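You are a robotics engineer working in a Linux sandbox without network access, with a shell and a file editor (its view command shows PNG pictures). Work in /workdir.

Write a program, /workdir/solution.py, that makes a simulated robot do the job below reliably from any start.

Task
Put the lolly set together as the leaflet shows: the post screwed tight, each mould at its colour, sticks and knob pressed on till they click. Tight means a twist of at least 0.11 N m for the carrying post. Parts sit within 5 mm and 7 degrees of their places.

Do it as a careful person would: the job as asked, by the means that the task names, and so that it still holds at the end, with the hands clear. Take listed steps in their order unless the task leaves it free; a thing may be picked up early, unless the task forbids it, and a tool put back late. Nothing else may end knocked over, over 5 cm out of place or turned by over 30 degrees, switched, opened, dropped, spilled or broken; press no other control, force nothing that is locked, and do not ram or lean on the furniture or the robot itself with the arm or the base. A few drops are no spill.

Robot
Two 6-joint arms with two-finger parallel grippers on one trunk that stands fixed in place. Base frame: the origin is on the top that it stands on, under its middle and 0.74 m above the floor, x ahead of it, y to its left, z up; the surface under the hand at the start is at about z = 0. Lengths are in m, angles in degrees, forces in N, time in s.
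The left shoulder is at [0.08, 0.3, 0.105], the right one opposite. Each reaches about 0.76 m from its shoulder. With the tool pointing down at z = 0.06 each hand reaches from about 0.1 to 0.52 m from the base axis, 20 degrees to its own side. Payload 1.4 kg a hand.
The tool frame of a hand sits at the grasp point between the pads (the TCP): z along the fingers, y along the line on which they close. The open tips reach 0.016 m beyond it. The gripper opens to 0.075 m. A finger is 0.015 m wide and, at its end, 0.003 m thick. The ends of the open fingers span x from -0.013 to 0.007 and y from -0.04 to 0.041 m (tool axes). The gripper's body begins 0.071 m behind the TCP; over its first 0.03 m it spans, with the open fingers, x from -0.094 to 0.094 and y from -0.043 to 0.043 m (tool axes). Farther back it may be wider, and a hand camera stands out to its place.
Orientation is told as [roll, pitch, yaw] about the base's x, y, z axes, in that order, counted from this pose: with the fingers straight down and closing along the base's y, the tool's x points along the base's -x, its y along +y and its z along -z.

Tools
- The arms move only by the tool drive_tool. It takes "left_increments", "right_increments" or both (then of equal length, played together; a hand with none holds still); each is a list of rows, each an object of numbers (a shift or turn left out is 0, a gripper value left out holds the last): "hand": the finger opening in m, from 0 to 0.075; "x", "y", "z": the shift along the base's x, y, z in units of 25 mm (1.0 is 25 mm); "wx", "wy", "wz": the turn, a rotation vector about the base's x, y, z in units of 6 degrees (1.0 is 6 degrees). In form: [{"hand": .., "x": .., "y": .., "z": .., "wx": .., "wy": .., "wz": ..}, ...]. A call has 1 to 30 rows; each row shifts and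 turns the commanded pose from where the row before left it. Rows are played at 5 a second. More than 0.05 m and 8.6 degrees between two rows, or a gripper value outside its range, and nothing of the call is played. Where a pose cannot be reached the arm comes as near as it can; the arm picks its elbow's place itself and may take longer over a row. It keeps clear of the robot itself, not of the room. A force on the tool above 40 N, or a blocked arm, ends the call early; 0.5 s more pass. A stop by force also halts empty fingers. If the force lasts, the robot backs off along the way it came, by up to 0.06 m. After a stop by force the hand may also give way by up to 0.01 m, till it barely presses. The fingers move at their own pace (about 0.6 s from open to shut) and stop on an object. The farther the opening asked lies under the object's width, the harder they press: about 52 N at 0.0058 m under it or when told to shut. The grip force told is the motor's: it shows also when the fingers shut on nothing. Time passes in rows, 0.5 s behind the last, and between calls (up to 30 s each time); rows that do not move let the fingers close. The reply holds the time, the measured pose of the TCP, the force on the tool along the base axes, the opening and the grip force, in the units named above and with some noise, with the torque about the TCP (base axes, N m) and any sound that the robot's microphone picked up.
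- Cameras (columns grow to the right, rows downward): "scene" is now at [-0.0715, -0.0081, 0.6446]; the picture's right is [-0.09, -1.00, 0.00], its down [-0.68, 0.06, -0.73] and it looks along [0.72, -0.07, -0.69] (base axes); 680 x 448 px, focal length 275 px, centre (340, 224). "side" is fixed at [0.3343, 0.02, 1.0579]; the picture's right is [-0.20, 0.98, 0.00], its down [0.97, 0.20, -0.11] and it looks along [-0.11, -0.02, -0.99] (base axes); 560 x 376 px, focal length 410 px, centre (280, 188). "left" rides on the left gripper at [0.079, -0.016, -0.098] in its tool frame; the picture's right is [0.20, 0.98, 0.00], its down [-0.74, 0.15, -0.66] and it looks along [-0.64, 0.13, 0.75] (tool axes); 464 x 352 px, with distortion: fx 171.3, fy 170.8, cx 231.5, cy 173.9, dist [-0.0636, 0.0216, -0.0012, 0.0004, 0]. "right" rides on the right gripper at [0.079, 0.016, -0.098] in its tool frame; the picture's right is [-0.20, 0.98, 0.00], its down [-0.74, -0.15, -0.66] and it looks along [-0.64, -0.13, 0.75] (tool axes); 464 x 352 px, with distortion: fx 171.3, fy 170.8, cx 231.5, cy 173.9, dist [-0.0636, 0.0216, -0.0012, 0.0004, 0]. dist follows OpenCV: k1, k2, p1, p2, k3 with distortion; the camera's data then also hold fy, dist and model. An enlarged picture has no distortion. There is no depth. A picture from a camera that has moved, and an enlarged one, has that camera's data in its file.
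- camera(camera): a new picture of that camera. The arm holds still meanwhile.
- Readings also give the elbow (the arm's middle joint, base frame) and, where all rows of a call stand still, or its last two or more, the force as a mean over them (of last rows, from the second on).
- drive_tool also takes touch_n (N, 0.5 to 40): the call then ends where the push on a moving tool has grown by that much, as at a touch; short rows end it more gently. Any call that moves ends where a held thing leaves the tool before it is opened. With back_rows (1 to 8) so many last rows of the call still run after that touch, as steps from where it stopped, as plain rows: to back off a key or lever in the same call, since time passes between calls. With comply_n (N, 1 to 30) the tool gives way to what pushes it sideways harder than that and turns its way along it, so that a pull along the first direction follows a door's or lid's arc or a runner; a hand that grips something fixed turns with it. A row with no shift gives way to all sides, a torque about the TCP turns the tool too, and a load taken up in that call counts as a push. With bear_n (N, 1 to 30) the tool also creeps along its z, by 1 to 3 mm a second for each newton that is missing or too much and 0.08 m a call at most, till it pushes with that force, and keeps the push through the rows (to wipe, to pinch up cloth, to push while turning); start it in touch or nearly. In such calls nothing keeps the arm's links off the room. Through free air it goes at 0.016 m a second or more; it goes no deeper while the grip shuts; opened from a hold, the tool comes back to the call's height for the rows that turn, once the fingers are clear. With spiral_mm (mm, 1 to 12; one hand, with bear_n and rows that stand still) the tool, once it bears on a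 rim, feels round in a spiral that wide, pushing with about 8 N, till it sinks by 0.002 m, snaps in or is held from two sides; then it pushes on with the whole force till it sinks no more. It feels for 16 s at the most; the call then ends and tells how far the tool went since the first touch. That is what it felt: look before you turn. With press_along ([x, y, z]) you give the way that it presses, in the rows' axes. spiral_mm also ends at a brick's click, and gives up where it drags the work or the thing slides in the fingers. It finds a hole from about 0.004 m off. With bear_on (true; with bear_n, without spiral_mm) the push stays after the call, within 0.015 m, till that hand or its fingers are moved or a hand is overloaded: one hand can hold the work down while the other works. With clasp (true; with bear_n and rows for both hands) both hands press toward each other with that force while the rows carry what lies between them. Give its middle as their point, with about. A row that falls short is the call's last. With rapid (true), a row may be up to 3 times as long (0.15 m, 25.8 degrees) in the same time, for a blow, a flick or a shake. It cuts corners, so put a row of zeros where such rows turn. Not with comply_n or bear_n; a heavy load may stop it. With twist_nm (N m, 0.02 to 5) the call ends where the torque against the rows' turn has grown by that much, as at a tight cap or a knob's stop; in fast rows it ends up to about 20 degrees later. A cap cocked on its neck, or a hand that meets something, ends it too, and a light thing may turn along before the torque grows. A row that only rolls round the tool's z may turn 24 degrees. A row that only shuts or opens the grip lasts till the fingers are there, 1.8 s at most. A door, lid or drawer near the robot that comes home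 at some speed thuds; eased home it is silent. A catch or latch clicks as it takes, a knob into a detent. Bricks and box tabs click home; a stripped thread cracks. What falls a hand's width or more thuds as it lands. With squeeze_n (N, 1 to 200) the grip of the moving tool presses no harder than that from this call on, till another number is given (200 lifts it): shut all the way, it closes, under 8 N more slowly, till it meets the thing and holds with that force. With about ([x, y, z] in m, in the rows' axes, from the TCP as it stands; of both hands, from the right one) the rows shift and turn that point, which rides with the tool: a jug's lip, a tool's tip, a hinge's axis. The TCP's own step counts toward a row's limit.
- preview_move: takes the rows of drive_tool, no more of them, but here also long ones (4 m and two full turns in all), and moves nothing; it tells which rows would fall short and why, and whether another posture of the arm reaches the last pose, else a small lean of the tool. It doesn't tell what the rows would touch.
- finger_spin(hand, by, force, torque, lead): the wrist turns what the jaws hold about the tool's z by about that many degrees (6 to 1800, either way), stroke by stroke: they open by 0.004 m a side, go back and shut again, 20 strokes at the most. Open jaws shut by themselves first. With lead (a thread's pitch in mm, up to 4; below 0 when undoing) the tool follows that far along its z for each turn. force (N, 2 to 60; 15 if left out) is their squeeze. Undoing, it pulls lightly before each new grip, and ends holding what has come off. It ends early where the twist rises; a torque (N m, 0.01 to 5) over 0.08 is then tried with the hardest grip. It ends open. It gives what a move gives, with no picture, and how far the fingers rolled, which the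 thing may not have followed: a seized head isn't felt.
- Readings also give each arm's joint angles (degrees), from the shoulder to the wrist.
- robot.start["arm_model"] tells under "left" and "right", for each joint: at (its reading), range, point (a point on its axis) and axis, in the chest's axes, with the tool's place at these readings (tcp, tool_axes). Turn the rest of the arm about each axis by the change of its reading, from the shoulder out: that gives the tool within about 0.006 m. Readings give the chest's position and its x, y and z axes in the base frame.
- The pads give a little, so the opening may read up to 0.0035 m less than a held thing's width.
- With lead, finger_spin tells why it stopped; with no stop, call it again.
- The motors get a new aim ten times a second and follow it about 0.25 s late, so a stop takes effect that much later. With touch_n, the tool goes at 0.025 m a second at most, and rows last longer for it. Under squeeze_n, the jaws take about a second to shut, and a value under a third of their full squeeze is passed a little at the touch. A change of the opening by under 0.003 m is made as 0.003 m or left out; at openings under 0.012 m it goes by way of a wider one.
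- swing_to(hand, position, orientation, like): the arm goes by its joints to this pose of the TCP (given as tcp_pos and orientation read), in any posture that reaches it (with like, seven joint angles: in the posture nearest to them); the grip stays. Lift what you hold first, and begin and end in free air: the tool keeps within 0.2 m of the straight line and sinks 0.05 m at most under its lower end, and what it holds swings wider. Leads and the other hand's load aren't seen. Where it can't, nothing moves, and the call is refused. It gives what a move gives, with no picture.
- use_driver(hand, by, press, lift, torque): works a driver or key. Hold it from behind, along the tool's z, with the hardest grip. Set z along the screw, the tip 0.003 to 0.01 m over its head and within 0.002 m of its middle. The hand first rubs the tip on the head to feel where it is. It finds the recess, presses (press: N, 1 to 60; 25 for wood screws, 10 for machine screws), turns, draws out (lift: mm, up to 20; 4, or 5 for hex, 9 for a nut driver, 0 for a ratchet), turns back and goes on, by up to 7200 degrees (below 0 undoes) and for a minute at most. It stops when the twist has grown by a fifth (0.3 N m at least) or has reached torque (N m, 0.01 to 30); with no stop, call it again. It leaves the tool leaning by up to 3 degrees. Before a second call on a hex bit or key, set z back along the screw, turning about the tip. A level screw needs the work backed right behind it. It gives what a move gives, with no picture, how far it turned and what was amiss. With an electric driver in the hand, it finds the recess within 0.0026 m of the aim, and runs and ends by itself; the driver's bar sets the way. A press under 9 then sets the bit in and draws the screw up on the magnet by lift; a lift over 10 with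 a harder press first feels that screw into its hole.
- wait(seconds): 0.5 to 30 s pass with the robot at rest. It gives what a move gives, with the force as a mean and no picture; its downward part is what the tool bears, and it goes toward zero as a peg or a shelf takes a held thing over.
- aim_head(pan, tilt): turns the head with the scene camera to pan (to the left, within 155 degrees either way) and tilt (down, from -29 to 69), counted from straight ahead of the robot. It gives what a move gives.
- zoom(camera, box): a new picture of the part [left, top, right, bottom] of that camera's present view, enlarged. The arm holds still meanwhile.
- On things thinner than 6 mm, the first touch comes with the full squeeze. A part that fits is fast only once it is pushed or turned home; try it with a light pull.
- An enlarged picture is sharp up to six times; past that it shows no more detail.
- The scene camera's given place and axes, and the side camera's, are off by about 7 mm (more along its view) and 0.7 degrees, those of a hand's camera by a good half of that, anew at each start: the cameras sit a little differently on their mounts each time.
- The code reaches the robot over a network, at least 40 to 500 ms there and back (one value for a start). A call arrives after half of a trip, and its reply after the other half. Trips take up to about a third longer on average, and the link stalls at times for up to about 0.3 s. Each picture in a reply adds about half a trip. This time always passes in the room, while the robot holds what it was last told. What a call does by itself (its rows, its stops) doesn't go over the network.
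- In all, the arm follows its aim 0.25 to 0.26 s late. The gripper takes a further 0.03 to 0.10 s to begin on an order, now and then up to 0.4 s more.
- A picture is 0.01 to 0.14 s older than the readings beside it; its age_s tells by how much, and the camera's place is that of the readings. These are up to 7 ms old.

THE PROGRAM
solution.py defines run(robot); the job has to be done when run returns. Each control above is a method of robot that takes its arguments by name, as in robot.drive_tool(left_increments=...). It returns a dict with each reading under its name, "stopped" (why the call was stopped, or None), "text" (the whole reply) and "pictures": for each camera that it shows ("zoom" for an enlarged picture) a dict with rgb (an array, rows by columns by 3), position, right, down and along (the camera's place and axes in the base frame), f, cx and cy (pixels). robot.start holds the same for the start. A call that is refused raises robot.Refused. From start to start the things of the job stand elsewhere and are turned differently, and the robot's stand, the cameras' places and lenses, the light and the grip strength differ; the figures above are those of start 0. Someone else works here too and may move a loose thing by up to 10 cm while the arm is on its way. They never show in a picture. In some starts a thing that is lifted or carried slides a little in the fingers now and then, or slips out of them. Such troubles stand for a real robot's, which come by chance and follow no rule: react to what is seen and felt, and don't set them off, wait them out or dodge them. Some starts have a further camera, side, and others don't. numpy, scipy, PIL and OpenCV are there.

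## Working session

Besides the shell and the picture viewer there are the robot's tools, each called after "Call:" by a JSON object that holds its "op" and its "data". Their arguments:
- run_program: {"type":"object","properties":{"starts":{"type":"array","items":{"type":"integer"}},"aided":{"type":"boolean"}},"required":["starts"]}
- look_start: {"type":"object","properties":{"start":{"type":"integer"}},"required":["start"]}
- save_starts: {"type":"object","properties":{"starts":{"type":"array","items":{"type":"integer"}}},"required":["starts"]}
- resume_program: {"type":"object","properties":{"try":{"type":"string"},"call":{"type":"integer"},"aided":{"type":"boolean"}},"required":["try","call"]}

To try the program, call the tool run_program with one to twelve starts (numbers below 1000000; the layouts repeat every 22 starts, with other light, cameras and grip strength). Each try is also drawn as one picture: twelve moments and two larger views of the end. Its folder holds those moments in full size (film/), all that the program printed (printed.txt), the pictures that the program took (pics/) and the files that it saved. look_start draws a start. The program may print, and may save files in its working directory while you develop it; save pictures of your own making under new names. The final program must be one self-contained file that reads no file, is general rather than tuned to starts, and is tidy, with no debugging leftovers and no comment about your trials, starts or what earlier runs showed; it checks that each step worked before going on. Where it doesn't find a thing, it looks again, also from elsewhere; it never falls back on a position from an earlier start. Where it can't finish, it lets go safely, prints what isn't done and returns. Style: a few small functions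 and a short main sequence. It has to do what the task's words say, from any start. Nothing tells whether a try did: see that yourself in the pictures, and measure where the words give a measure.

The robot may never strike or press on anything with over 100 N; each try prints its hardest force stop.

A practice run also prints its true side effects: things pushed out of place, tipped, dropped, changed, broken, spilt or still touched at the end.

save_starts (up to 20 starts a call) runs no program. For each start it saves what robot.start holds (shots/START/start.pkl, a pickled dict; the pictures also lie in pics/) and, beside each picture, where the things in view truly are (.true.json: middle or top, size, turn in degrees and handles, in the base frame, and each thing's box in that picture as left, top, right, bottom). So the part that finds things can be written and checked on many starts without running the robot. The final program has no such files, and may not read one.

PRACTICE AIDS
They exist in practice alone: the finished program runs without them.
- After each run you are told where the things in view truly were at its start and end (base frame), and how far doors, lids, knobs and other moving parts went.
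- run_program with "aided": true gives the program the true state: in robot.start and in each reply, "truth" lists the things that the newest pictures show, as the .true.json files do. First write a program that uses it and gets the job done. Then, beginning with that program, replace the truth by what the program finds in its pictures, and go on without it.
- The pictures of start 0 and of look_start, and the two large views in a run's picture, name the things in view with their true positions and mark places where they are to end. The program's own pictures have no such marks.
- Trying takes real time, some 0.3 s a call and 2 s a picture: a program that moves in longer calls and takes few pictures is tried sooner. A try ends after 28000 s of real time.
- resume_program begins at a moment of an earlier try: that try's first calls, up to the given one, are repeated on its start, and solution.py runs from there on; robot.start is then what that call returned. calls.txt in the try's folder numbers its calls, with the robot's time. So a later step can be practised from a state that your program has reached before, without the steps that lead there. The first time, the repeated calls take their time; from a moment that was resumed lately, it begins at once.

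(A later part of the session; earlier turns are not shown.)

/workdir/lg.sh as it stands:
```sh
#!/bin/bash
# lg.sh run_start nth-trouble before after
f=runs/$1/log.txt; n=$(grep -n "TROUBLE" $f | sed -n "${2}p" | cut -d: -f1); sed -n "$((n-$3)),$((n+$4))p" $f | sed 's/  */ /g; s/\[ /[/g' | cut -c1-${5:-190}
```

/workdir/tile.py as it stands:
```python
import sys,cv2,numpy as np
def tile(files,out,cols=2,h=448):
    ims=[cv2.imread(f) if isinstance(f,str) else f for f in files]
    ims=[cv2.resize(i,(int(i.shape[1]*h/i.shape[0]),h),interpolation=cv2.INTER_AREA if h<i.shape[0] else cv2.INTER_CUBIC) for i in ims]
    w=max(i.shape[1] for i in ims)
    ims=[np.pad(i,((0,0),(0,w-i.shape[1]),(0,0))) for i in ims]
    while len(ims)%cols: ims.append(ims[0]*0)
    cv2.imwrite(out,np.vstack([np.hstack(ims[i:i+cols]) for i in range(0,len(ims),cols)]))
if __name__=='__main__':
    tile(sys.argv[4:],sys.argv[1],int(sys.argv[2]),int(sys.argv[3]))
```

```bash
cd /workdir; ./lg.sh 029_start227 1 24 10 170; echo; ./lg.sh 029_start229 1 14 4 170
```

```text
1254.8 #574 slid r z161 [-0.5 -0.4 -0.5 | 0.0 0.1 0.0] F[-0.8 0.3 -0.1] M[0.02 -0.01 0. ] dq[0.07 0.08 -0.17 0.01 0.07 0.05] w22.3 push 0
1257.6 #576 fit hand1 yellow stick pic 80 share 0.92 n 135/147 moved [0.5 -0.5 0.6 | -0.1 -0.5 -0.2] vs truth 
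1257.6 #576 > DELIVER right:yellow stick
1257.6 #577 fit hand1 stand pic 81 share 1.00 n 402/404 moved [0.2 -0.5 -0.0 | -0.0 0.0 0.0] vs truth 
1257.6 #577 > INSERT right:yellow stick
1257.6 #577 route r 2 0.1s [74. 7. 82. 73. 2. 12.]
1265.7 #581 fit hand1 yellow stick pic 82 share 0.85 n 126/148 moved [-0.2 -0.5 -0.1 | -0.5 0.3 -0.1] vs truth 
1265.7 #582 fit hand1 yellow mould pic 83 share 0.89 n 127/142 moved [0.1 0.8 -0.2 | 0.7 0.4 0.4] vs truth 
1265.7 #582 > LOWER right:yellow stick (164.6 22.1 93.8 y149.9 t0.8) 0.0560 0.0450
1268.5 #583 slid r z191 [-0.4 -0.0 0.7 | -0.2 -0.0 -0.2] F[-0.1 -0.6 -0.9] M[-0.03 -0.01 -0.01] dq[-0.1 -0.17 0.39 -0.39 -0.13 -0.23] w22.3 push 0
1271.0 #584 slid r z182 [0.3 -0.7 1.0 | -0.1 0.2 -0.1] F[0.8 2.2 1.1] M[-0.04 0.01 0. ] dq[0.15 -0.04 0.3 -0.39 0.15 0. ] w22.3 push 0
1282.5 #588 > SINK right:yellow stick (163.5 20.4 118.6 y-120.1 t159.5) 0
1285.3 #589 slid r z175 [0.8 0.7 0.4 | 0.2 0.0 -0.2] F[0.1 0.6 -0.5] M[0.06 -0.01 -0.01] dq[0.14 -0.05 0.12 0.1 0.05 -0.07] w22.3 push 0
1288.2 #590 slid r z168 [0.3 -1.0 0.1 | -0.0 0.0 -0.1] F[0. -0.9 -1.1] M[0.01 0. 0.01] dq[0.11 0.15 -0.14 -0.06 0.02 -0.02] w22.3 push 0
1291.1 #591 slid r z161 [-0.0 0.2 -0.1 | 0.0 -0.1 0.0] F[0.5 -0.9 -1.1] M[0.03 0.02 0.03] dq[-0.06 -0. -0.02 0.06 -0.09 0.02] w22.3 push 0
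1293.9 #592 slid r z154 [0.4 0.0 0.1 | 0.0 -0.0 -0.0] F[0.6 2.5 1.3] M[-0.04 0.03 0. ] dq[0.07 0.01 -0. 0.04 0.02 0.04] w22.3 push 0
1296.8 #593 slid r z147 [0.6 0.2 5.1 | 0.7 -0.3 0.1] F[0. -0.2 0.9] M[0. -0.02 0. ] dq[0.08 0.52 0.46 -0.22 0.01 0.19] w22.3 push 0
1296.8 #593 > SINK right:yellow stick (163.5 20.4 118.6 y-120.1 t159.5) 2.5000
1299.1 #594 slid r z145 [0.4 -1.0 3.3 | 0.3 -0.1 0.2] F[0.3 -0.3 2.6] M[0.02 0.02 -0.01] dq[0.14 1.04 0.71 0.29 0.23 0.28] w22.3 push 2
1301.5 #595 slid r z141 [0.1 -0.8 4.0 | 0.3 -0.0 0.1] F[-0.8 -1.1 3.7] M[-0.02 -0.02 -0.03] dq[0.09 0.93 1.02 0. 0.2 0.13] w22.3 push 2
1304.0 #596 slid r z138 [-0.4 -1.4 5.4 | 0.6 -0.2 0.1] F[0.2 -1.8 2.4] M[-0.08 -0.01 0.01] dq[-0.01 1.44 0.73 0.17 0.09 0.07] w22.3 push 2
1305.1 #597 slid r z148 [0.0 -0.5 -0.6 | -0.1 0.0 -0.0] F[-0.9 -1.9 -2.7] M[0.05 0.02 -0.02] dq[0.03 0.02 -0.15 0.03 0.03 0.03] w22.3 push 0
1308.5 #598 slid r z182 [-0.9 -2.0 0.3 | -0.1 0.1 -0.0] F[0.1 -0.5 -1.1] M[-0.01 0.02 0.01] dq[-0.04 0.32 -0.26 -0.21 0.02 -0.07] w22.3 push 0
1317.1 #602 fit hand21 yellow stick pic 84 share 0.43 n 63/148 moved [-0.1 -0.2 0.0 | -0.1 -0.0 -0.0] vs truth 
1317.1 #602 TROUBLE in lower the yellow stick has slid in the fingers
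1317.1 #602 > GET_BEARINGS 
1317.1 #602 > FREE_HAND left:None
1317.1 #602 > FREE_HAND right:yellow stick
1323.3 #604 slid r z232 [-0.4 -1.5 1.1 | 0.3 -0.1 0.0] F[-0.9 -0.7 -1.8] M[0.04 0.03 0. ] dq[-0.04 0.56 -0.46 0.19 -0.07 -0.02] w22.3 push 0
1323.3 #604 route r 3 0.1s [-12. -35. 100. 48. 0. 0.]
1331.9 #608 fit hand1 stand pic 85 share 1.00 n 403/403 moved [0.2 0.0 -0.0 | -0.0 0.0 -0.0] vs truth 
1331.9 #609 fit still=False yellow mould pic 86 share 0.00 n 0/147 moved [0.0 0.0 0.0 | 0.0 0.0 0.0] vs truth 
1331.9 #610 fit still=False yellow mould pic 87 share 0.00 n 0/147 moved [0.0 0.0 0.0 | 0.0 0.0 0.0] vs truth 
1331.9 #610 fit still=True blue mould pic 88 share 0.52 n 87/166 moved [0.8 0.9 0.0 | 0.1 0.1 0.8] vs truth 
1331.9 #610 fit still=True green mould pic 89 share 0.62 n 103/166 moved [0.4 0.9 -0.0 | 0.2 0.1 0.2] vs truth 

1391.7 #581 > SINK right:yellow stick (154.0 32.9 119.2 y-115.8 t159.7) 0
1394.8 #582 slid r z175 [-0.1 -0.1 0.5 | 0.1 0.1 -0.1] F[-0.3 -1.3 -0.7] M[0.01 -0.02 0. ] dq[0.04 0.08 0.01 -0.01 0.1 -0.06] w22.1 push 0
1397.9 #583 slid r z169 [0.3 -0.1 0.5 | -0.1 -0.0 -0.1] F[0.2 1.3 1.7] M[-0.01 0. 0. ] dq[0.04 -0.08 0.2 -0.2 -0.07 -0.07] w22.1 push 0
1401.0 #584 slid r z162 [-0.2 -0.5 -0.4 | -0.2 0.1 -0.1] F[0.3 1.5 0.3] M[-0.03 -0.01 0.01] dq[0.04 -0.11 0.07 -0.2 0.07 -0.09] w22.1 push 0
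1404.2 #585 slid r z155 [0.3 0.1 0.7 | 0.1 0.1 0.0] F[0.1 0. 1.1] M[0. -0.01 0.02] dq[0.12 0.02 0.12 -0.06 0.17 0.11] w22.1 push 0
1407.2 #586 slid r z148 [0.6 -0.1 4.0 | 0.6 0.0 -0.1] F[0.1 1.8 1.5] M[-0.05 -0.03 -0.03] dq[0.2 0.45 0.31 -0.16 0.19 0.06] w22.1 push 0
1409.9 #587 slid r z145 [0.1 0.1 6.0 | 0.7 -0.0 0.0] F[1. 0.3 3.4] M[-0.13 0.03 0.01] dq[0.1 0.5 0.7 -0.5 0.16 0.07] w22.1 push 0
1409.9 #587 > SINK right:yellow stick (154.0 32.9 119.2 y-115.8 t159.7) 2.5000
1412.4 #588 slid r z144 [0.0 -0.4 4.4 | 0.5 0.1 -0.2] F[-0.2 0.2 2.3] M[0.03 0.01 0. ] dq[0.12 1.02 1.09 0.48 0.32 -0.2 ] w22.1 push 2
1415.1 #589 slid r z142 [0.4 -0.4 2.8 | 0.4 0.2 0.0] F[0.1 1.1 4.2] M[-0.07 0.02 -0.01] dq[0.23 0.93 0.84 0.72 0.48 0.07] w22.1 push 2
1418.0 #590 slid r z138 [0.3 -0.8 6.3 | 0.7 0.1 -0.1] F[0. -0.2 6.3] M[-0.09 0.01 0.02] dq[0.21 1.28 1.2 0.33 0.4 -0.09] w22.1 push 2
1419.4 #591 slid r z148 [0.5 -0.6 -2.8 | -0.1 -0.0 -0.0] F[-0.3 -1.4 -1.5] M[0.04 -0.01 0.01] dq[0.08 0.04 -0.66 0.51 -0.03 0.06] w22.1 push 0
1423.2 #592 slid r z182 [0.9 -1.8 -0.8 | -0.2 0.1 -0.4] F[0.5 -2. -1.2] M[0. 0. -0.04] dq[0.21 0.13 -0.29 -0.1 -0.07 -0.21] w22.1 push 0
1429.5 #595 fit hand21 yellow stick pic 81 share 0.41 n 62/151 moved [-0.3 -0.3 0.2 | -0.7 0.6 0.0] vs truth 
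1429.5 #595 TROUBLE in lower the yellow stick has slid in the fingers
1429.5 #595 > GET_BEARINGS 
1429.5 #595 > FREE_HAND left:None
1429.5 #595 > FREE_HAND right:yellow stick
1436.5 #597 slid r z232 [-0.0 0.4 0.1 | 0.4 -0.0 0.1] F[-0.4 -1. -1.6] M[0. 0. 0.] dq[0.04 0.37 -0.51 0.57 0.13 0.07] w22.1 push 0
```

```bash
cd /workdir; diff <(sed -n '/^def sink/,/^def set_down/p;/^def press_home/,/^def stroke_range/p' src_v027/skills.py) <(sed -n '/^def sink/,/^def set_down/p;/^def press_home/,/^def stroke_range/p' src/skills.py); diff src_v027/grips.py src/grips.py
```

```text
9c9,16
< def lower(arm, at, entry, loose):
---
> def check_held(cell, arm):
>     """See that the part has not slid in the fingers since the last look."""
>     before, shape = arm.held, SHAPES[arm.holds]
>     if not sight_held(cell, arm) or np.abs(apply(before, shape.corners) - apply(arm.held, shape.corners)).max() > 0.004:
>         raise Trouble("the %s has slid in the fingers" % arm.holds)
> 
> 
> def lower(cell, arm, at, entry, loose):
13,17c20,23
<     aim = at @ inv(arm.held)
<     outward = turn("z", np.degrees(np.arctan2(*(aim - arm.base)[1::-1, 3])))
<     arm.slide(raised(aim, kind_of(arm.holds).lift_at(at)), shake=1)
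<     for hop in HOPS:
<         tool = pose(apply(outward, hop)) @ aim
---
>     outward = turn("z", np.degrees(np.arctan2(*(at - arm.base)[1::-1, 3])))
>     arm.slide(raised(at, kind_of(arm.holds).lift_at(at)) @ inv(arm.held), shake=1)
>     for count, hop in enumerate(HOPS):
>         tool = pose(apply(outward, hop)) @ at @ inv(arm.held)
19a26,27
>         if count:
>             check_held(cell, arm)
22c30
<         if arm.above(tool) < loose or arm.clicked:
---
>         if arm.above(tool) < (loose if count else min(loose, 0.014)) or arm.clicked:
47c55
<     tool = lower(arm, seat_of(name, cell.things), kind.entry, max(kind.loose, kind.entry / 2))
---
>     tool = lower(cell, arm, seat_of(name, cell.things), kind.entry, max(kind.loose, kind.entry / 2))
51a60
>     cell.note_seated(name, name != "post" and arm.clicked)
10c10
<     def __init__(self, tool, copies, width, cost):
---
>     def __init__(self, tool, copies, width, cost, yields=0.005):
12c12
<         self.width, self.cost = width, cost
---
>         self.width, self.cost, self.least = width, cost, width - yields
25,31c25,30
<     """Grips on a stick's flange and plug from their rim, to get it out of a corner."""
<     for angle in range(-80, 91, 10):
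<         tools = [shift(z=-0.00175) @ turn("z", angle) @ turn("x", 90) @ turn("z", roll) @ shift(x=0.001, z=-back / 1000)
<                  for roll in (0, 180) for back in range(22, 36)]
<         for alike in (tools[:14], tools[14:]):
<             tool = next(tool for tool in alike if STICK.distance(apply(tool, hand_points("left", 0.014))).min() > 0.0015)
<             yield Grip(tool, 2, 0.0095, 9)
---
>     """Grips on the rim of a stick's flange, beside the plug, to get it out of a corner."""
>     for angle, roll in itertools.product(range(-80, 91, 10), (0, 180)):
>         facing = shift(z=0.0015) @ turn("z", angle) @ turn("x", 90) @ turn("z", roll)
>         tools = (facing @ shift(x=0.001, z=-back / 2000) for back in range(50, 90))
>         tool = next(tool for tool in tools if STICK.distance(apply(tool, hand_points("left", 0.0075))).min() > 0.0012)
>         yield Grip(tool @ shift(z=0.0015), 2, 0.012, 9, yields=0.011)
```

```bash
cd /workdir; grep -A26 "> LOWER *right:yellow stick" runs/027_start41/log.txt | cut -c1-130 | grep -v "^--" | tail -20; python tile.py /tmp/a.jpg 3 352 runs/029_start227/d082* runs/029_start227/d083* runs/029_start227/d084*
```

```text
1136.1 #538   slid r z153 [-0.3 -0.8 1.0 | 0.1 -0.1 -0.1] F[0.7 0.4 0.9] M[-0.01  0.01 -0.01] dq[ 0.02  0.33 -0.18  0.03 -0.06 -0.
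1138.7 #539   slid r z147 [-0.2 -0.4 5.3 | 0.4 -0.4 0.0] F[-0.7 -1.1  2.4] M[-0.03 -0.01  0.  ] dq[-0.03  0.53  0.51 -0.47 -0.13  
1138.7 #539 > SINK right:yellow stick (236.8 3.5 119.9 y-133.7 t159.0) 2.5000
1140.9 #540   slid r z145 [-0.5 -1.1 3.2 | 0.4 -0.2 0.0] F[0.4 0.2 1.9] M[-0.02  0.04  0.03] dq[0.04 1.19 0.53 0.42 0.   0.06] w22
1143.3 #541   slid r z141 [-0.7 -1.3 3.6 | 0.4 -0.1 -0.0] F[0.3 0.6 5.5] M[-0.07  0.03 -0.01] dq[ 0.07  1.26  0.54  0.36  0.08 -0.
1145.7 #542   slid r z138 [-1.3 -1.1 6.5 | 0.7 -0.4 0.1] F[-0.1 -0.3  5.2] M[-0.05  0.06  0.01] dq[-0.07  1.62  0.73  0.19 -0.03 -
1145.7 #542 < lower (236.8 3.5 119.9 y-133.7 t159.0) 41.9s
1145.7 #542 > PRESS_HOME right:yellow stick (236.8 3.5 119.9 y-133.7 t159.0)
1164.0 #546   REPLY drive_tool None {'heard': 'snap'}
1164.0 #546 < press_home True 29.6s
1164.0 #546 > LET_GO  right:yellow stick
1171.6 #549   slid r z192 [-0.5 -1.3 -0.1 | 0.2 -0.4 -0.0] F[-0.4 -1.6 -1.1] M[ 0.02 -0.01  0.03] dq[-0.05  0.69 -0.91  0.59 -0.21
1174.3 #551 fit hand1 yellow stick pic 75 share 0.82 n 98/120 moved [0.4 0.4 -0.3 | -0.5 0.6 0.6] vs truth [6.3 3.4 -0.4 | -1.4 -0
1174.3 #551 > FETCH  orange stick
1174.3 #551 > BEST_STATION  [orange stick red stick]
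1174.3 #551 > TAKE  orange stick right tilt45 w24 cost1.9
1174.3 #551   route r 3 0.1s [-12. -27. 126.  38.  -2.  -2.]
1185.0 #556 fit hand1 orange stick pic 76 share 1.00 n 131/131 moved [-0.7 0.8 0.2 | -0.1 0.7 -1.5] vs truth [6.6 4.1 -0.4 | 0.1 0
1187.4 #557   slid r z161 [-0.1 -0.2 -2.3 | 0.1 0.2 -0.2] F[-1.4  0.2 -1.9] M[-0.03 -0.02  0.02] dq[ 0.03 -0.11 -0.36  0.26 -0.08 
1192.3 #558   slid r z89 [0.2 -1.1 0.1 | 0.1 -0.1 -0.3] F[ 0.  -1.   0.4] M[0.01 0.03 0.03] dq[ 0.23 -0.03 -0.01  0.13 -0.01 -0.16
```

View /tmp/a.jpg

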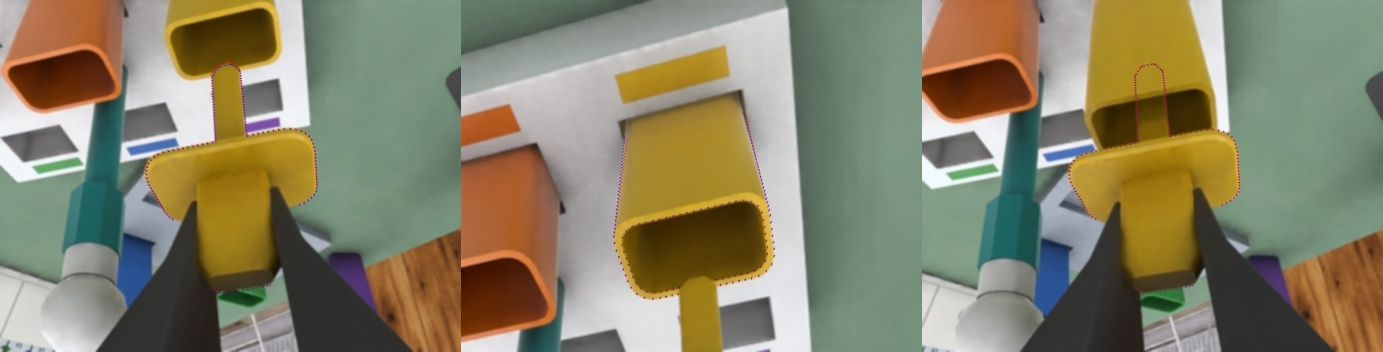

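```bash
cd /workdir && wc -l src/*.py && diff src_v027/skills.py src/skills.py; cat build.sh; cat lg.sh
```

```text
   199 src/arm.py
    85 src/calibrate.py
   112 src/cell.py
    38 src/devkit.py
    38 src/exp1.py
    33 src/exp10.py
    49 src/exp11.py
    25 src/exp12.py
    21 src/exp13.py
    53 src/exp14.py
    36 src/exp2.py
    34 src/exp3.py
    12 src/exp4.py
    14 src/exp5.py
    29 src/exp6.py
    27 src/exp7.py
    39 src/exp8.py
    15 src/exp9.py
    38 src/expbase.py
    64 src/expkit.py
   239 src/fit.py
    85 src/grips.py
   145 src/kin.py
   125 src/main.py
   282 src/plan.py
   118 src/room.py
   298 src/skills.py
   298 src/survey.py
    58 src/things.py
  2609 total
25c25
<     """Look how the part lies in the fingers. False if that cannot be made out."""
---
>     """Look how the part lies in the fingers, where it may have slid or swung. False if that cannot be made out."""
28,29c28,30
<     found = first_good(fit_thing(cell, view, name, tool @ turn("y", lean) @ arm.held, (3, 0.5, 3, 0.7, 4, 0.7), search, tool)
<                        for search in (0.004, 0.015) for lean in (0, -10, 10, -22, 22, -40, 40))
---
>     guesses = ((tool @ turn("y", lean) @ arm.held @ shift(z=-drop), search)
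>                for drop, search in ((0, 0.004), (0, 0.012), (0.014, 0.008)) for lean in (0, -10, 10, -22, 22, -40, 40))
>     found = first_good(fit_thing(cell, view, name, at, (3, 0.5, 3, 0.7, 4, 0.7), search, tool) for at, search in guesses)
53a55
>     cell.misses.append(tool(0))
61a64
>     arm.clicked = False
63c66
<     if abs(arm.width() - grip.width + 0.001) > 0.004:
---
>     if not grip.least < arm.width() < grip.width + 0.003:
65c68,69
<     arm.holds, arm.span, arm.clicked = name, grip.width, False
---
>     cell.misses.pop()
>     arm.holds, arm.span = name, round(arm.width() + 0.001, 3)
118c122,129
< def lower(arm, at, entry, loose):
---
> def check_held(cell, arm):
>     """See that the part has not slid in the fingers since the last look."""
>     before, shape = arm.held, SHAPES[arm.holds]
>     if not sight_held(cell, arm) or np.abs(apply(before, shape.corners) - apply(arm.held, shape.corners)).max() > 0.004:
>         raise Trouble("the %s has slid in the fingers" % arm.holds)
> 
> 
> def lower(cell, arm, at, entry, loose):
122,126c133,136
<     aim = at @ inv(arm.held)
<     outward = turn("z", np.degrees(np.arctan2(*(aim - arm.base)[1::-1, 3])))
<     arm.slide(raised(aim, kind_of(arm.holds).lift_at(at)), shake=1)
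<     for hop in HOPS:
<         tool = pose(apply(outward, hop)) @ aim
---
>     outward = turn("z", np.degrees(np.arctan2(*(at - arm.base)[1::-1, 3])))
>     arm.slide(raised(at, kind_of(arm.holds).lift_at(at)) @ inv(arm.held), shake=1)
>     for count, hop in enumerate(HOPS):
>         tool = pose(apply(outward, hop)) @ at @ inv(arm.held)
128a139,140
>         if count:
>             check_held(cell, arm)
131c143
<         if arm.above(tool) < loose or arm.clicked:
---
>         if arm.above(tool) < (loose if count else min(loose, 0.014)) or arm.clicked:
142a155
>     cell.stops[arm.holds].append(at)
148c161
<     lower(arm, at, kind.entry if in_rack else 0.005, 0.008)
---
>     lower(cell, arm, at, kind.entry if in_rack else 0.005, 0.008)
186c199
<     tool = lower(arm, seat_of(name, cell.things), kind.entry, max(kind.loose, kind.entry / 2))
---
>     tool = lower(cell, arm, seat_of(name, cell.things), kind.entry, max(kind.loose, kind.entry / 2))
190a204
>     cell.note_seated(name, name != "post" and arm.clicked)
237c251
<     """Take hold of a part that stands loose in its seat, and screw or press it home."""
---
>     """Take hold of a part that stands loose in its seat, and screw or press it home. One that jams is to come out again."""
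244,249c258
<     fast = screw_tight(cell, arm) if name == "post" else press_home(arm, home)
<     cell.tries[name] += 1
<     if not fast and name != "post" and cell.tries[name] > 1 and arm.above(home) < 0.003:
<         print("The %s is all the way down under the full push, though no click was heard." % name)
<         fast = True
<     cell.note_seated(name, fast)
---
>     cell.note_seated(name, screw_tight(cell, arm) if name == "post" else press_home(arm, home))
250a260,268
>     if name != "post" and name not in cell.fast:
>         cell.tries[name] += 1
>         off = inv(seat_of(name, cell.things)) @ cell.things[name]
>         if not arm.clicked and (off[2, 3] > 0.002 or tilt_of(off) > 4):
>             cell.seated.remove(name)
>         elif arm.clicked or cell.tries[name] > 1:
>             cell.note_seated(name, True)
>             if not arm.clicked:
>                 print("The %s is all the way down under the full push, though no click was heard." % name)
#!/bin/bash
# usage: build.sh exp6  -> library + dev kit + experiment
cd /workdir; cat src/kin.py src/fit.py src/things.py src/arm.py src/room.py src/grips.py src/cell.py src/survey.py src/calibrate.py src/plan.py src/skills.py $(for f in "$@"; do echo src/$f.py; done) > solution.py; python -m py_compile solution.py
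#!/bin/bash
# lg.sh run_start nth-trouble before after
f=runs/$1/log.txt; n=$(grep -n "TROUBLE" $f | sed -n "${2}p" | cut -d: -f1); sed -n "$((n-$3)),$((n+$4))p" $f | sed 's/  */ /g; s/\[ /[/g' | cut -c1-${5:-190}
```

```bash
cd /workdir && cat src/skills.py
```

```text
# ---------------------------------------------------------------- handling the parts

HOPS = np.vstack([np.zeros(3), ring(0.002, 0, 6)[[0, 3, 1, 4, 2, 5]], ring(0.004, 0, 2)])


def glimpse(cell, arm, name, slack, search=0.008):
    """Look with a hand's camera where a thing exactly is, and note that. False if it should show and does not."""
    at, shape = cell.things[name], SHAPES[name]
    view, pivot = arm.look(apply(at, shape.corners), 0.25 if name in SEATS else 0.03), pose(apply(at, shape.centre))
    found = first_good(fit_thing(cell, view, name, pivot @ turn("z", yaw) @ inv(pivot) @ at, slack, search)
                       for yaw in (0, -7, 7, -14, 14) if abs(yaw) <= 3 * slack[5])
    if not found.hidden() and found.share >= 0.45:
        cell.place(name, found.at)
    return found.hidden() or found.share >= 0.45


def sight(cell, arm, name, slack, search=0.008):
    if not glimpse(cell, arm, name, slack, search):
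        cell.doubt(name)
        raise Trouble("the %s is not where it was" % name)


def sight_held(cell, arm):
    """Look how the part lies in the fingers, where it may have slid or swung. False if that cannot be made out."""
    name, tool = arm.holds, arm.tool()
    view = arm.look(apply(tool @ arm.held, SHAPES[name].corners), 0.25)
    guesses = ((tool @ turn("y", lean) @ arm.held @ shift(z=-drop), search)
               for drop, search in ((0, 0.004), (0, 0.012), (0.014, 0.008)) for lean in (0, -10, 10, -22, 22, -40, 40))
    found = first_good(fit_thing(cell, view, name, at, (3, 0.5, 3, 0.7, 4, 0.7), search, tool) for at, search in guesses)
    if not found.hidden() and found.share >= 0.45:
        arm.held = inv(tool) @ found.at
    return found.hidden() or found.share >= 0.45


def hover(cell, arm, tool):
    travel(cell, arm, arm.need(tool))
    arm.settle(tool, 0.003)


def hover_with(cell, arm, at):
    """Bring the held part above a pose, and see that it is still in its place in the fingers."""
    hover(cell, arm, raised(at, kind_of(arm.holds).lift_at(at)) @ inv(arm.held))
    if not sight_held(cell, arm):
        raise Trouble("the %s has shifted in the fingers" % arm.holds)


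def take(cell, name, option):
    """Come down on a part and close the fingers on it."""
    arm, grip, lift = option.arm, option.grip, cell.lift_of(name)

    def tool(height):
        return raised(cell.things[name] @ option.hold, height)

    cell.misses.append(tool(0))
    arm.grip(min(arm.width(), grip.width + PLAY))
    hover(cell, arm, tool(lift))
    arm.grip(grip.width + PLAY)
    sight(cell, arm, name, (5, 5, 1.5, 1.5, 1.5, 6), 0.012)
    arm.slide(tool(lift), shake=1)
    arm.slide(tool(0), shake=0.8)
    glimpse(cell, arm, name, (1.5, 1.5, 1, 0.5, 0.5, 2), 0.004)
    arm.settle(tool(0), 0.0015)
    arm.clicked = False
    arm.grip(0)
    if not grip.least < arm.width() < grip.width + 0.003:
        raise Trouble("the fingers missed the %s" % name)
    cell.misses.pop()
    arm.holds, arm.span = name, round(arm.width() + 0.001, 3)
    arm.held = inv(min(grip.tools, key=lambda hold: np.abs(hold - option.hold).sum()))


def lift_out(cell, arm):
    """Lift the part that the fingers have closed on; one that lies is first drawn clear of what stands close by."""
    tool, lift = arm.tool(arm.aim), cell.lift_of(arm.holds)
    if tilt_of(cell.things[arm.holds]) > 30:
        room, load = cell.room(arm), carried(arm)

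        def freedom(step):
            postures = [arm.solve(pose(step) @ raised(tool, height)) for height in (0.01, lift / 2, lift)]
            return -1 if any(q is None for q in postures) else min(room.clearance(q, load, 0.005) for q in postures)

        tool = pose(max(np.vstack([np.zeros(3), ring(0.005, 0, 8), ring(0.01, 0, 8)]), key=freedom)) @ tool
        arm.slide(raised(tool, 0.005), pace=0.003, shake=0.5)
    arm.slide(raised(tool, lift), shake=0.7, push=0)
    arm.settle(raised(tool, lift), 0.004)


def let_go(cell, arm):
    """Open the fingers, rise off the part and look at it."""
    arm.play([arm.joints()] * 3, push=0)
    name, tool = arm.holds, arm.tool()
    cell.things[name], arm.holds = tool @ arm.held, None
    arm.grip(arm.span + PLAY)
    above = raised(tool, cell.lift_of(name))
    arm.slide(above, shake=0.5)
    arm.settle(above, 0.004)
    sight(cell, arm, name, (3, 3, 2, 3, 3, 4))


def held_option(arm):
    """The grip in which an arm holds its part, as it has turned out."""
    return Option(0, arm, Grip(inv(arm.held), kind_of(arm.holds).copies, arm.span, 0), inv(arm.held))


def turn_for(cell, arm, at, push=0):
    """Choose which way round the held part goes to a pose. False if the arm cannot bring it there."""
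    best = best_hold(cell.room(arm), kind_of(arm.holds), held_option(arm).grip, at, push=push, spare=0)
    if best:
        arm.held = inv(best[1])
    return bool(best)


def sink(arm, tool, push):
    """Let the tool down toward a pose in short steps, for as long as it follows."""
    before = np.inf
    while before - arm.above(tool) > 0.002 and not arm.clicked:
        before = arm.above(tool)
        arm.slide(raised(tool, max(before - 0.007, 0)), pace=0.002, shake=0.7, push=push)


def check_held(cell, arm):
    """See that the part has not slid in the fingers since the last look."""
    before, shape = arm.held, SHAPES[arm.holds]
    if not sight_held(cell, arm) or np.abs(apply(before, shape.corners) - apply(arm.held, shape.corners)).max() > 0.004:
        raise Trouble("the %s has slid in the fingers" % arm.holds)


def lower(cell, arm, at, entry, loose):
    """Lower the held part from straight above to a pose, and try a little beside wherever it stops on a rim.

    Gives the tool's pose for the part to be all the way down."""
    outward = turn("z", np.degrees(np.arctan2(*(at - arm.base)[1::-1, 3])))
    arm.slide(raised(at, kind_of(arm.holds).lift_at(at)) @ inv(arm.held), shake=1)
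    for count, hop in enumerate(HOPS):
        tool = pose(apply(outward, hop)) @ at @ inv(arm.held)
        arm.slide(raised(tool, entry + 0.007), shake=1)
        arm.settle(raised(tool, entry + 0.007), 0.0008)
        if count:
            check_held(cell, arm)
        sink(arm, tool, 0)
        sink(arm, tool, 2.5)
        if arm.above(tool) < (loose if count else min(loose, 0.014)) or arm.clicked:
            return tool
        arm.slide(raised(arm.tool(), 0.004), push=0)
    raise Trouble("the %s does not come down where it should" % arm.holds)


def set_down(cell, arm):
    """Put the held part down at a waystation, to be taken in another grip."""
    kind = kind_of(arm.holds)
    at = best_detour(cell, arm.holds, [held_option(arm)], spare=0).at
    turn_for(cell, arm, at)
    hover_with(cell, arm, at)
    cell.stops[arm.holds].append(at)
    in_rack = tilt_of(at) < 30 and at[2, 3] > 0.002
    if in_rack:
        rack = cell.things[kind.rack]
        sight(cell, arm, kind.rack, (3, 3, 1, 0.2, 0.2, 1.5), 0.005)
        at = cell.things[kind.rack] @ inv(rack) @ at
    lower(cell, arm, at, kind.entry if in_rack else 0.005, 0.008)
    let_go(cell, arm)


def lay_aside(cell, arm):
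    """Let a part whose place in the fingers is unknown down on the table by feel, to be found anew."""
    room, name = cell.room(arm), arm.holds
    tools = [shift(*spot, 0.022) @ turn("z", np.degrees(np.arctan2(*(spot - arm.base[:2, 3])[::-1]))) @ turn("y", -30) @ DOWN
             for spot in free_spots(cell, name, cell.things)]
    tool = next((tool for tool in tools if rate(room, tool, arm.span, 0.1) is not None), None)
    if tool is None:
        raise Trouble("there is no room to lay the %s aside" % name)
    hover(cell, arm, raised(tool, 0.1))
    sink(arm, tool, 0)
    cell.things[name], arm.holds = arm.tool() @ arm.held, None
    cell.doubt(name)
    arm.grip(arm.span + 2 * PLAY)
    arm.slide(raised(tool, 0.1), shake=0.5)


def press_home(arm, tool):
    """Push straight down toward a pose, harder wherever it goes no deeper, till the held part clicks."""
    force, most = 8, most_push(tool)
    while not arm.clicked and force < most + 4:
        before = arm.above(tool)
        if before < -0.012:
            raise Trouble("the %s has gone past its seat" % arm.holds)
        arm.press(raised(tool, before), min(force, most))
        force += 4 * (before - arm.above(tool) < 0.003)
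    return arm.clicked


def insert(cell, arm):
    """Bring the held part over its seat, aim by eye, lower it in and, if the grip allows, press it home."""
    name, kind = arm.holds, kind_of(arm.holds)
    host = SEATS[name][0]
    hover_with(cell, arm, seat_of(name, cell.things))
    sight(cell, arm, host, {"stand": (4, 4, 1, 0.2, 0.2, 2), "post": (2, 2, 0.2, 0.2, 0.2, 4)}.get(host, (2, 2, 0.3, 1, 1, 2)))
    tool = lower(cell, arm, seat_of(name, cell.things), kind.entry, max(kind.loose, kind.entry / 2))
    cell.note_seated(name, not kind.push or name != "post" and press_home(arm, tool))
    let_go(cell, arm)
    if not cell.at_seat(name):
        raise Trouble("the %s has not stayed in its seat" % name)
    cell.note_seated(name, name != "post" and arm.clicked)


def stroke_range(cell, arm, turned):
    """From and to which angles the hand can turn about the post; they lie a whole number of its flats apart."""
    def reach(sign):
        angles = itertools.takewhile(lambda a: rate(cell.room(arm), turned(a), arm.span, 0, KINDS["post"].push) is not None,
                                     range(15 * sign, 76 * sign, 15 * sign))
        return ([0] + list(angles))[-1]

    high, low = reach(1), reach(-1)
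    length = min((high - low) // 45 * 45, 90)
    if not length:
        raise Trouble("there is no room to turn the post")
    end = 15 * ((high + low - length) // 30)
    return end + length, end


def screw_tight(cell, arm):
    """Turn the post clockwise, stroke by stroke, till the twist is well above what is asked."""
    axis, tool, angle, twists = pose(cell.things["post"][:3, 3]), arm.tool(arm.aim), 0, [0]

    def turned(degrees):
        return axis @ turn("z", degrees) @ inv(axis) @ tool

    start, end = stroke_range(cell, arm, turned)
    for _ in range(1800 // (start - end)):
        arm.slide(turned(angle), shake=0.6, push=KINDS["post"].push)
        while angle > end:
            angle = max(end, angle - (22.5 if twists[-1] < 0.14 else 4))
            arm.follow([turned(angle + 1), turned(angle)], pace=0.012)
            twists.append(arm.reply[arm.side + "_moment"][2])
            if min(twists[-2:]) > 0.28 or min(twists[-6:]) > 0.2:
                return True
        arm.play([arm.aim] * 3, push=0)
        tool = raised(tool, min(0, arm.tool()[2, 3] - tool[2, 3]) / 2)
        arm.grip(arm.span + PLAY)
        arm.follow([turned(a) for a in range(end + 15, start + 1, 15)], pace=0.02)
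        angle = start
        arm.settle(turned(angle), 0.0025)
        arm.grip(0)
        if abs(arm.width() - arm.span) > 0.004:
            raise Trouble("the fingers missed the post")
    return False


def fasten(cell, name):
    """Take hold of a part that stands loose in its seat, and screw or press it home. One that jams is to come out again."""
    option = next(iter(fastening_options(cell, name, cell.things)), None)
    if option is None:
        raise Trouble("no hand can get at the %s to fasten it" % name)
    arm = option.arm
    take(cell, name, option)
    home = raised(arm.tool(), (seat_of(name, cell.things) - cell.things[name])[2, 3])
    cell.note_seated(name, screw_tight(cell, arm) if name == "post" else press_home(arm, home))
    let_go(cell, arm)
    if name != "post" and name not in cell.fast:
        cell.tries[name] += 1
        off = inv(seat_of(name, cell.things)) @ cell.things[name]
        if not arm.clicked and (off[2, 3] > 0.002 or tilt_of(off) > 4):
            cell.seated.remove(name)
        elif arm.clicked or cell.tries[name] > 1:
            cell.note_seated(name, True)
            if not arm.clicked:
                print("The %s is all the way down under the full push, though no click was heard." % name)
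    sight(cell, arm, "stand", (6, 6, 1, 0.2, 0.2, 6), 0.015)


def carry_along(cell, arm, handle, poses):
    """Lift the stand, take it through the poses and set it down. False if it does not come down to the table."""
    try:
        arm.slide(raised(poses[0] @ handle, CARRY_LIFT), pace=0.002, shake=0.6, push=-2.5)
        arm.follow([raised(at @ handle, CARRY_LIFT) for at in poses[1:]], pace=0.008, shake=0.5)
    finally:
        cell.place("stand", flat(arm.tool(arm.aim) @ inv(handle)))
        arm.slide(cell.things["stand"] @ handle, pace=0.003, shake=0.5, push=0)
    return arm.above(cell.things["stand"] @ handle) < 0.005


def carry_stand(cell, goal):
    """Carry the stand by its knob to a pose, just above the table, in as many strokes as it takes."""
    for _ in range(6):
        cell.place("stand", cell.things["stand"])
        path = Floor(cell).path(goal)
        if len(path) < 3:
            return
        option, poses = longest_stroke(cell, path)
        arm = option.arm
        take(cell, "knob", option)
        handle = inv(poses[0]) @ arm.tool(arm.aim)
        if not carry_along(cell, arm, handle, poses):
            carry_along(cell, arm, handle, poses[::-1])
            raise Trouble("something is in the stand's way")
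        let_go(cell, arm)
        sight(cell, arm, "stand", (6, 6, 1, 0.2, 0.2, 5), 0.015)
```

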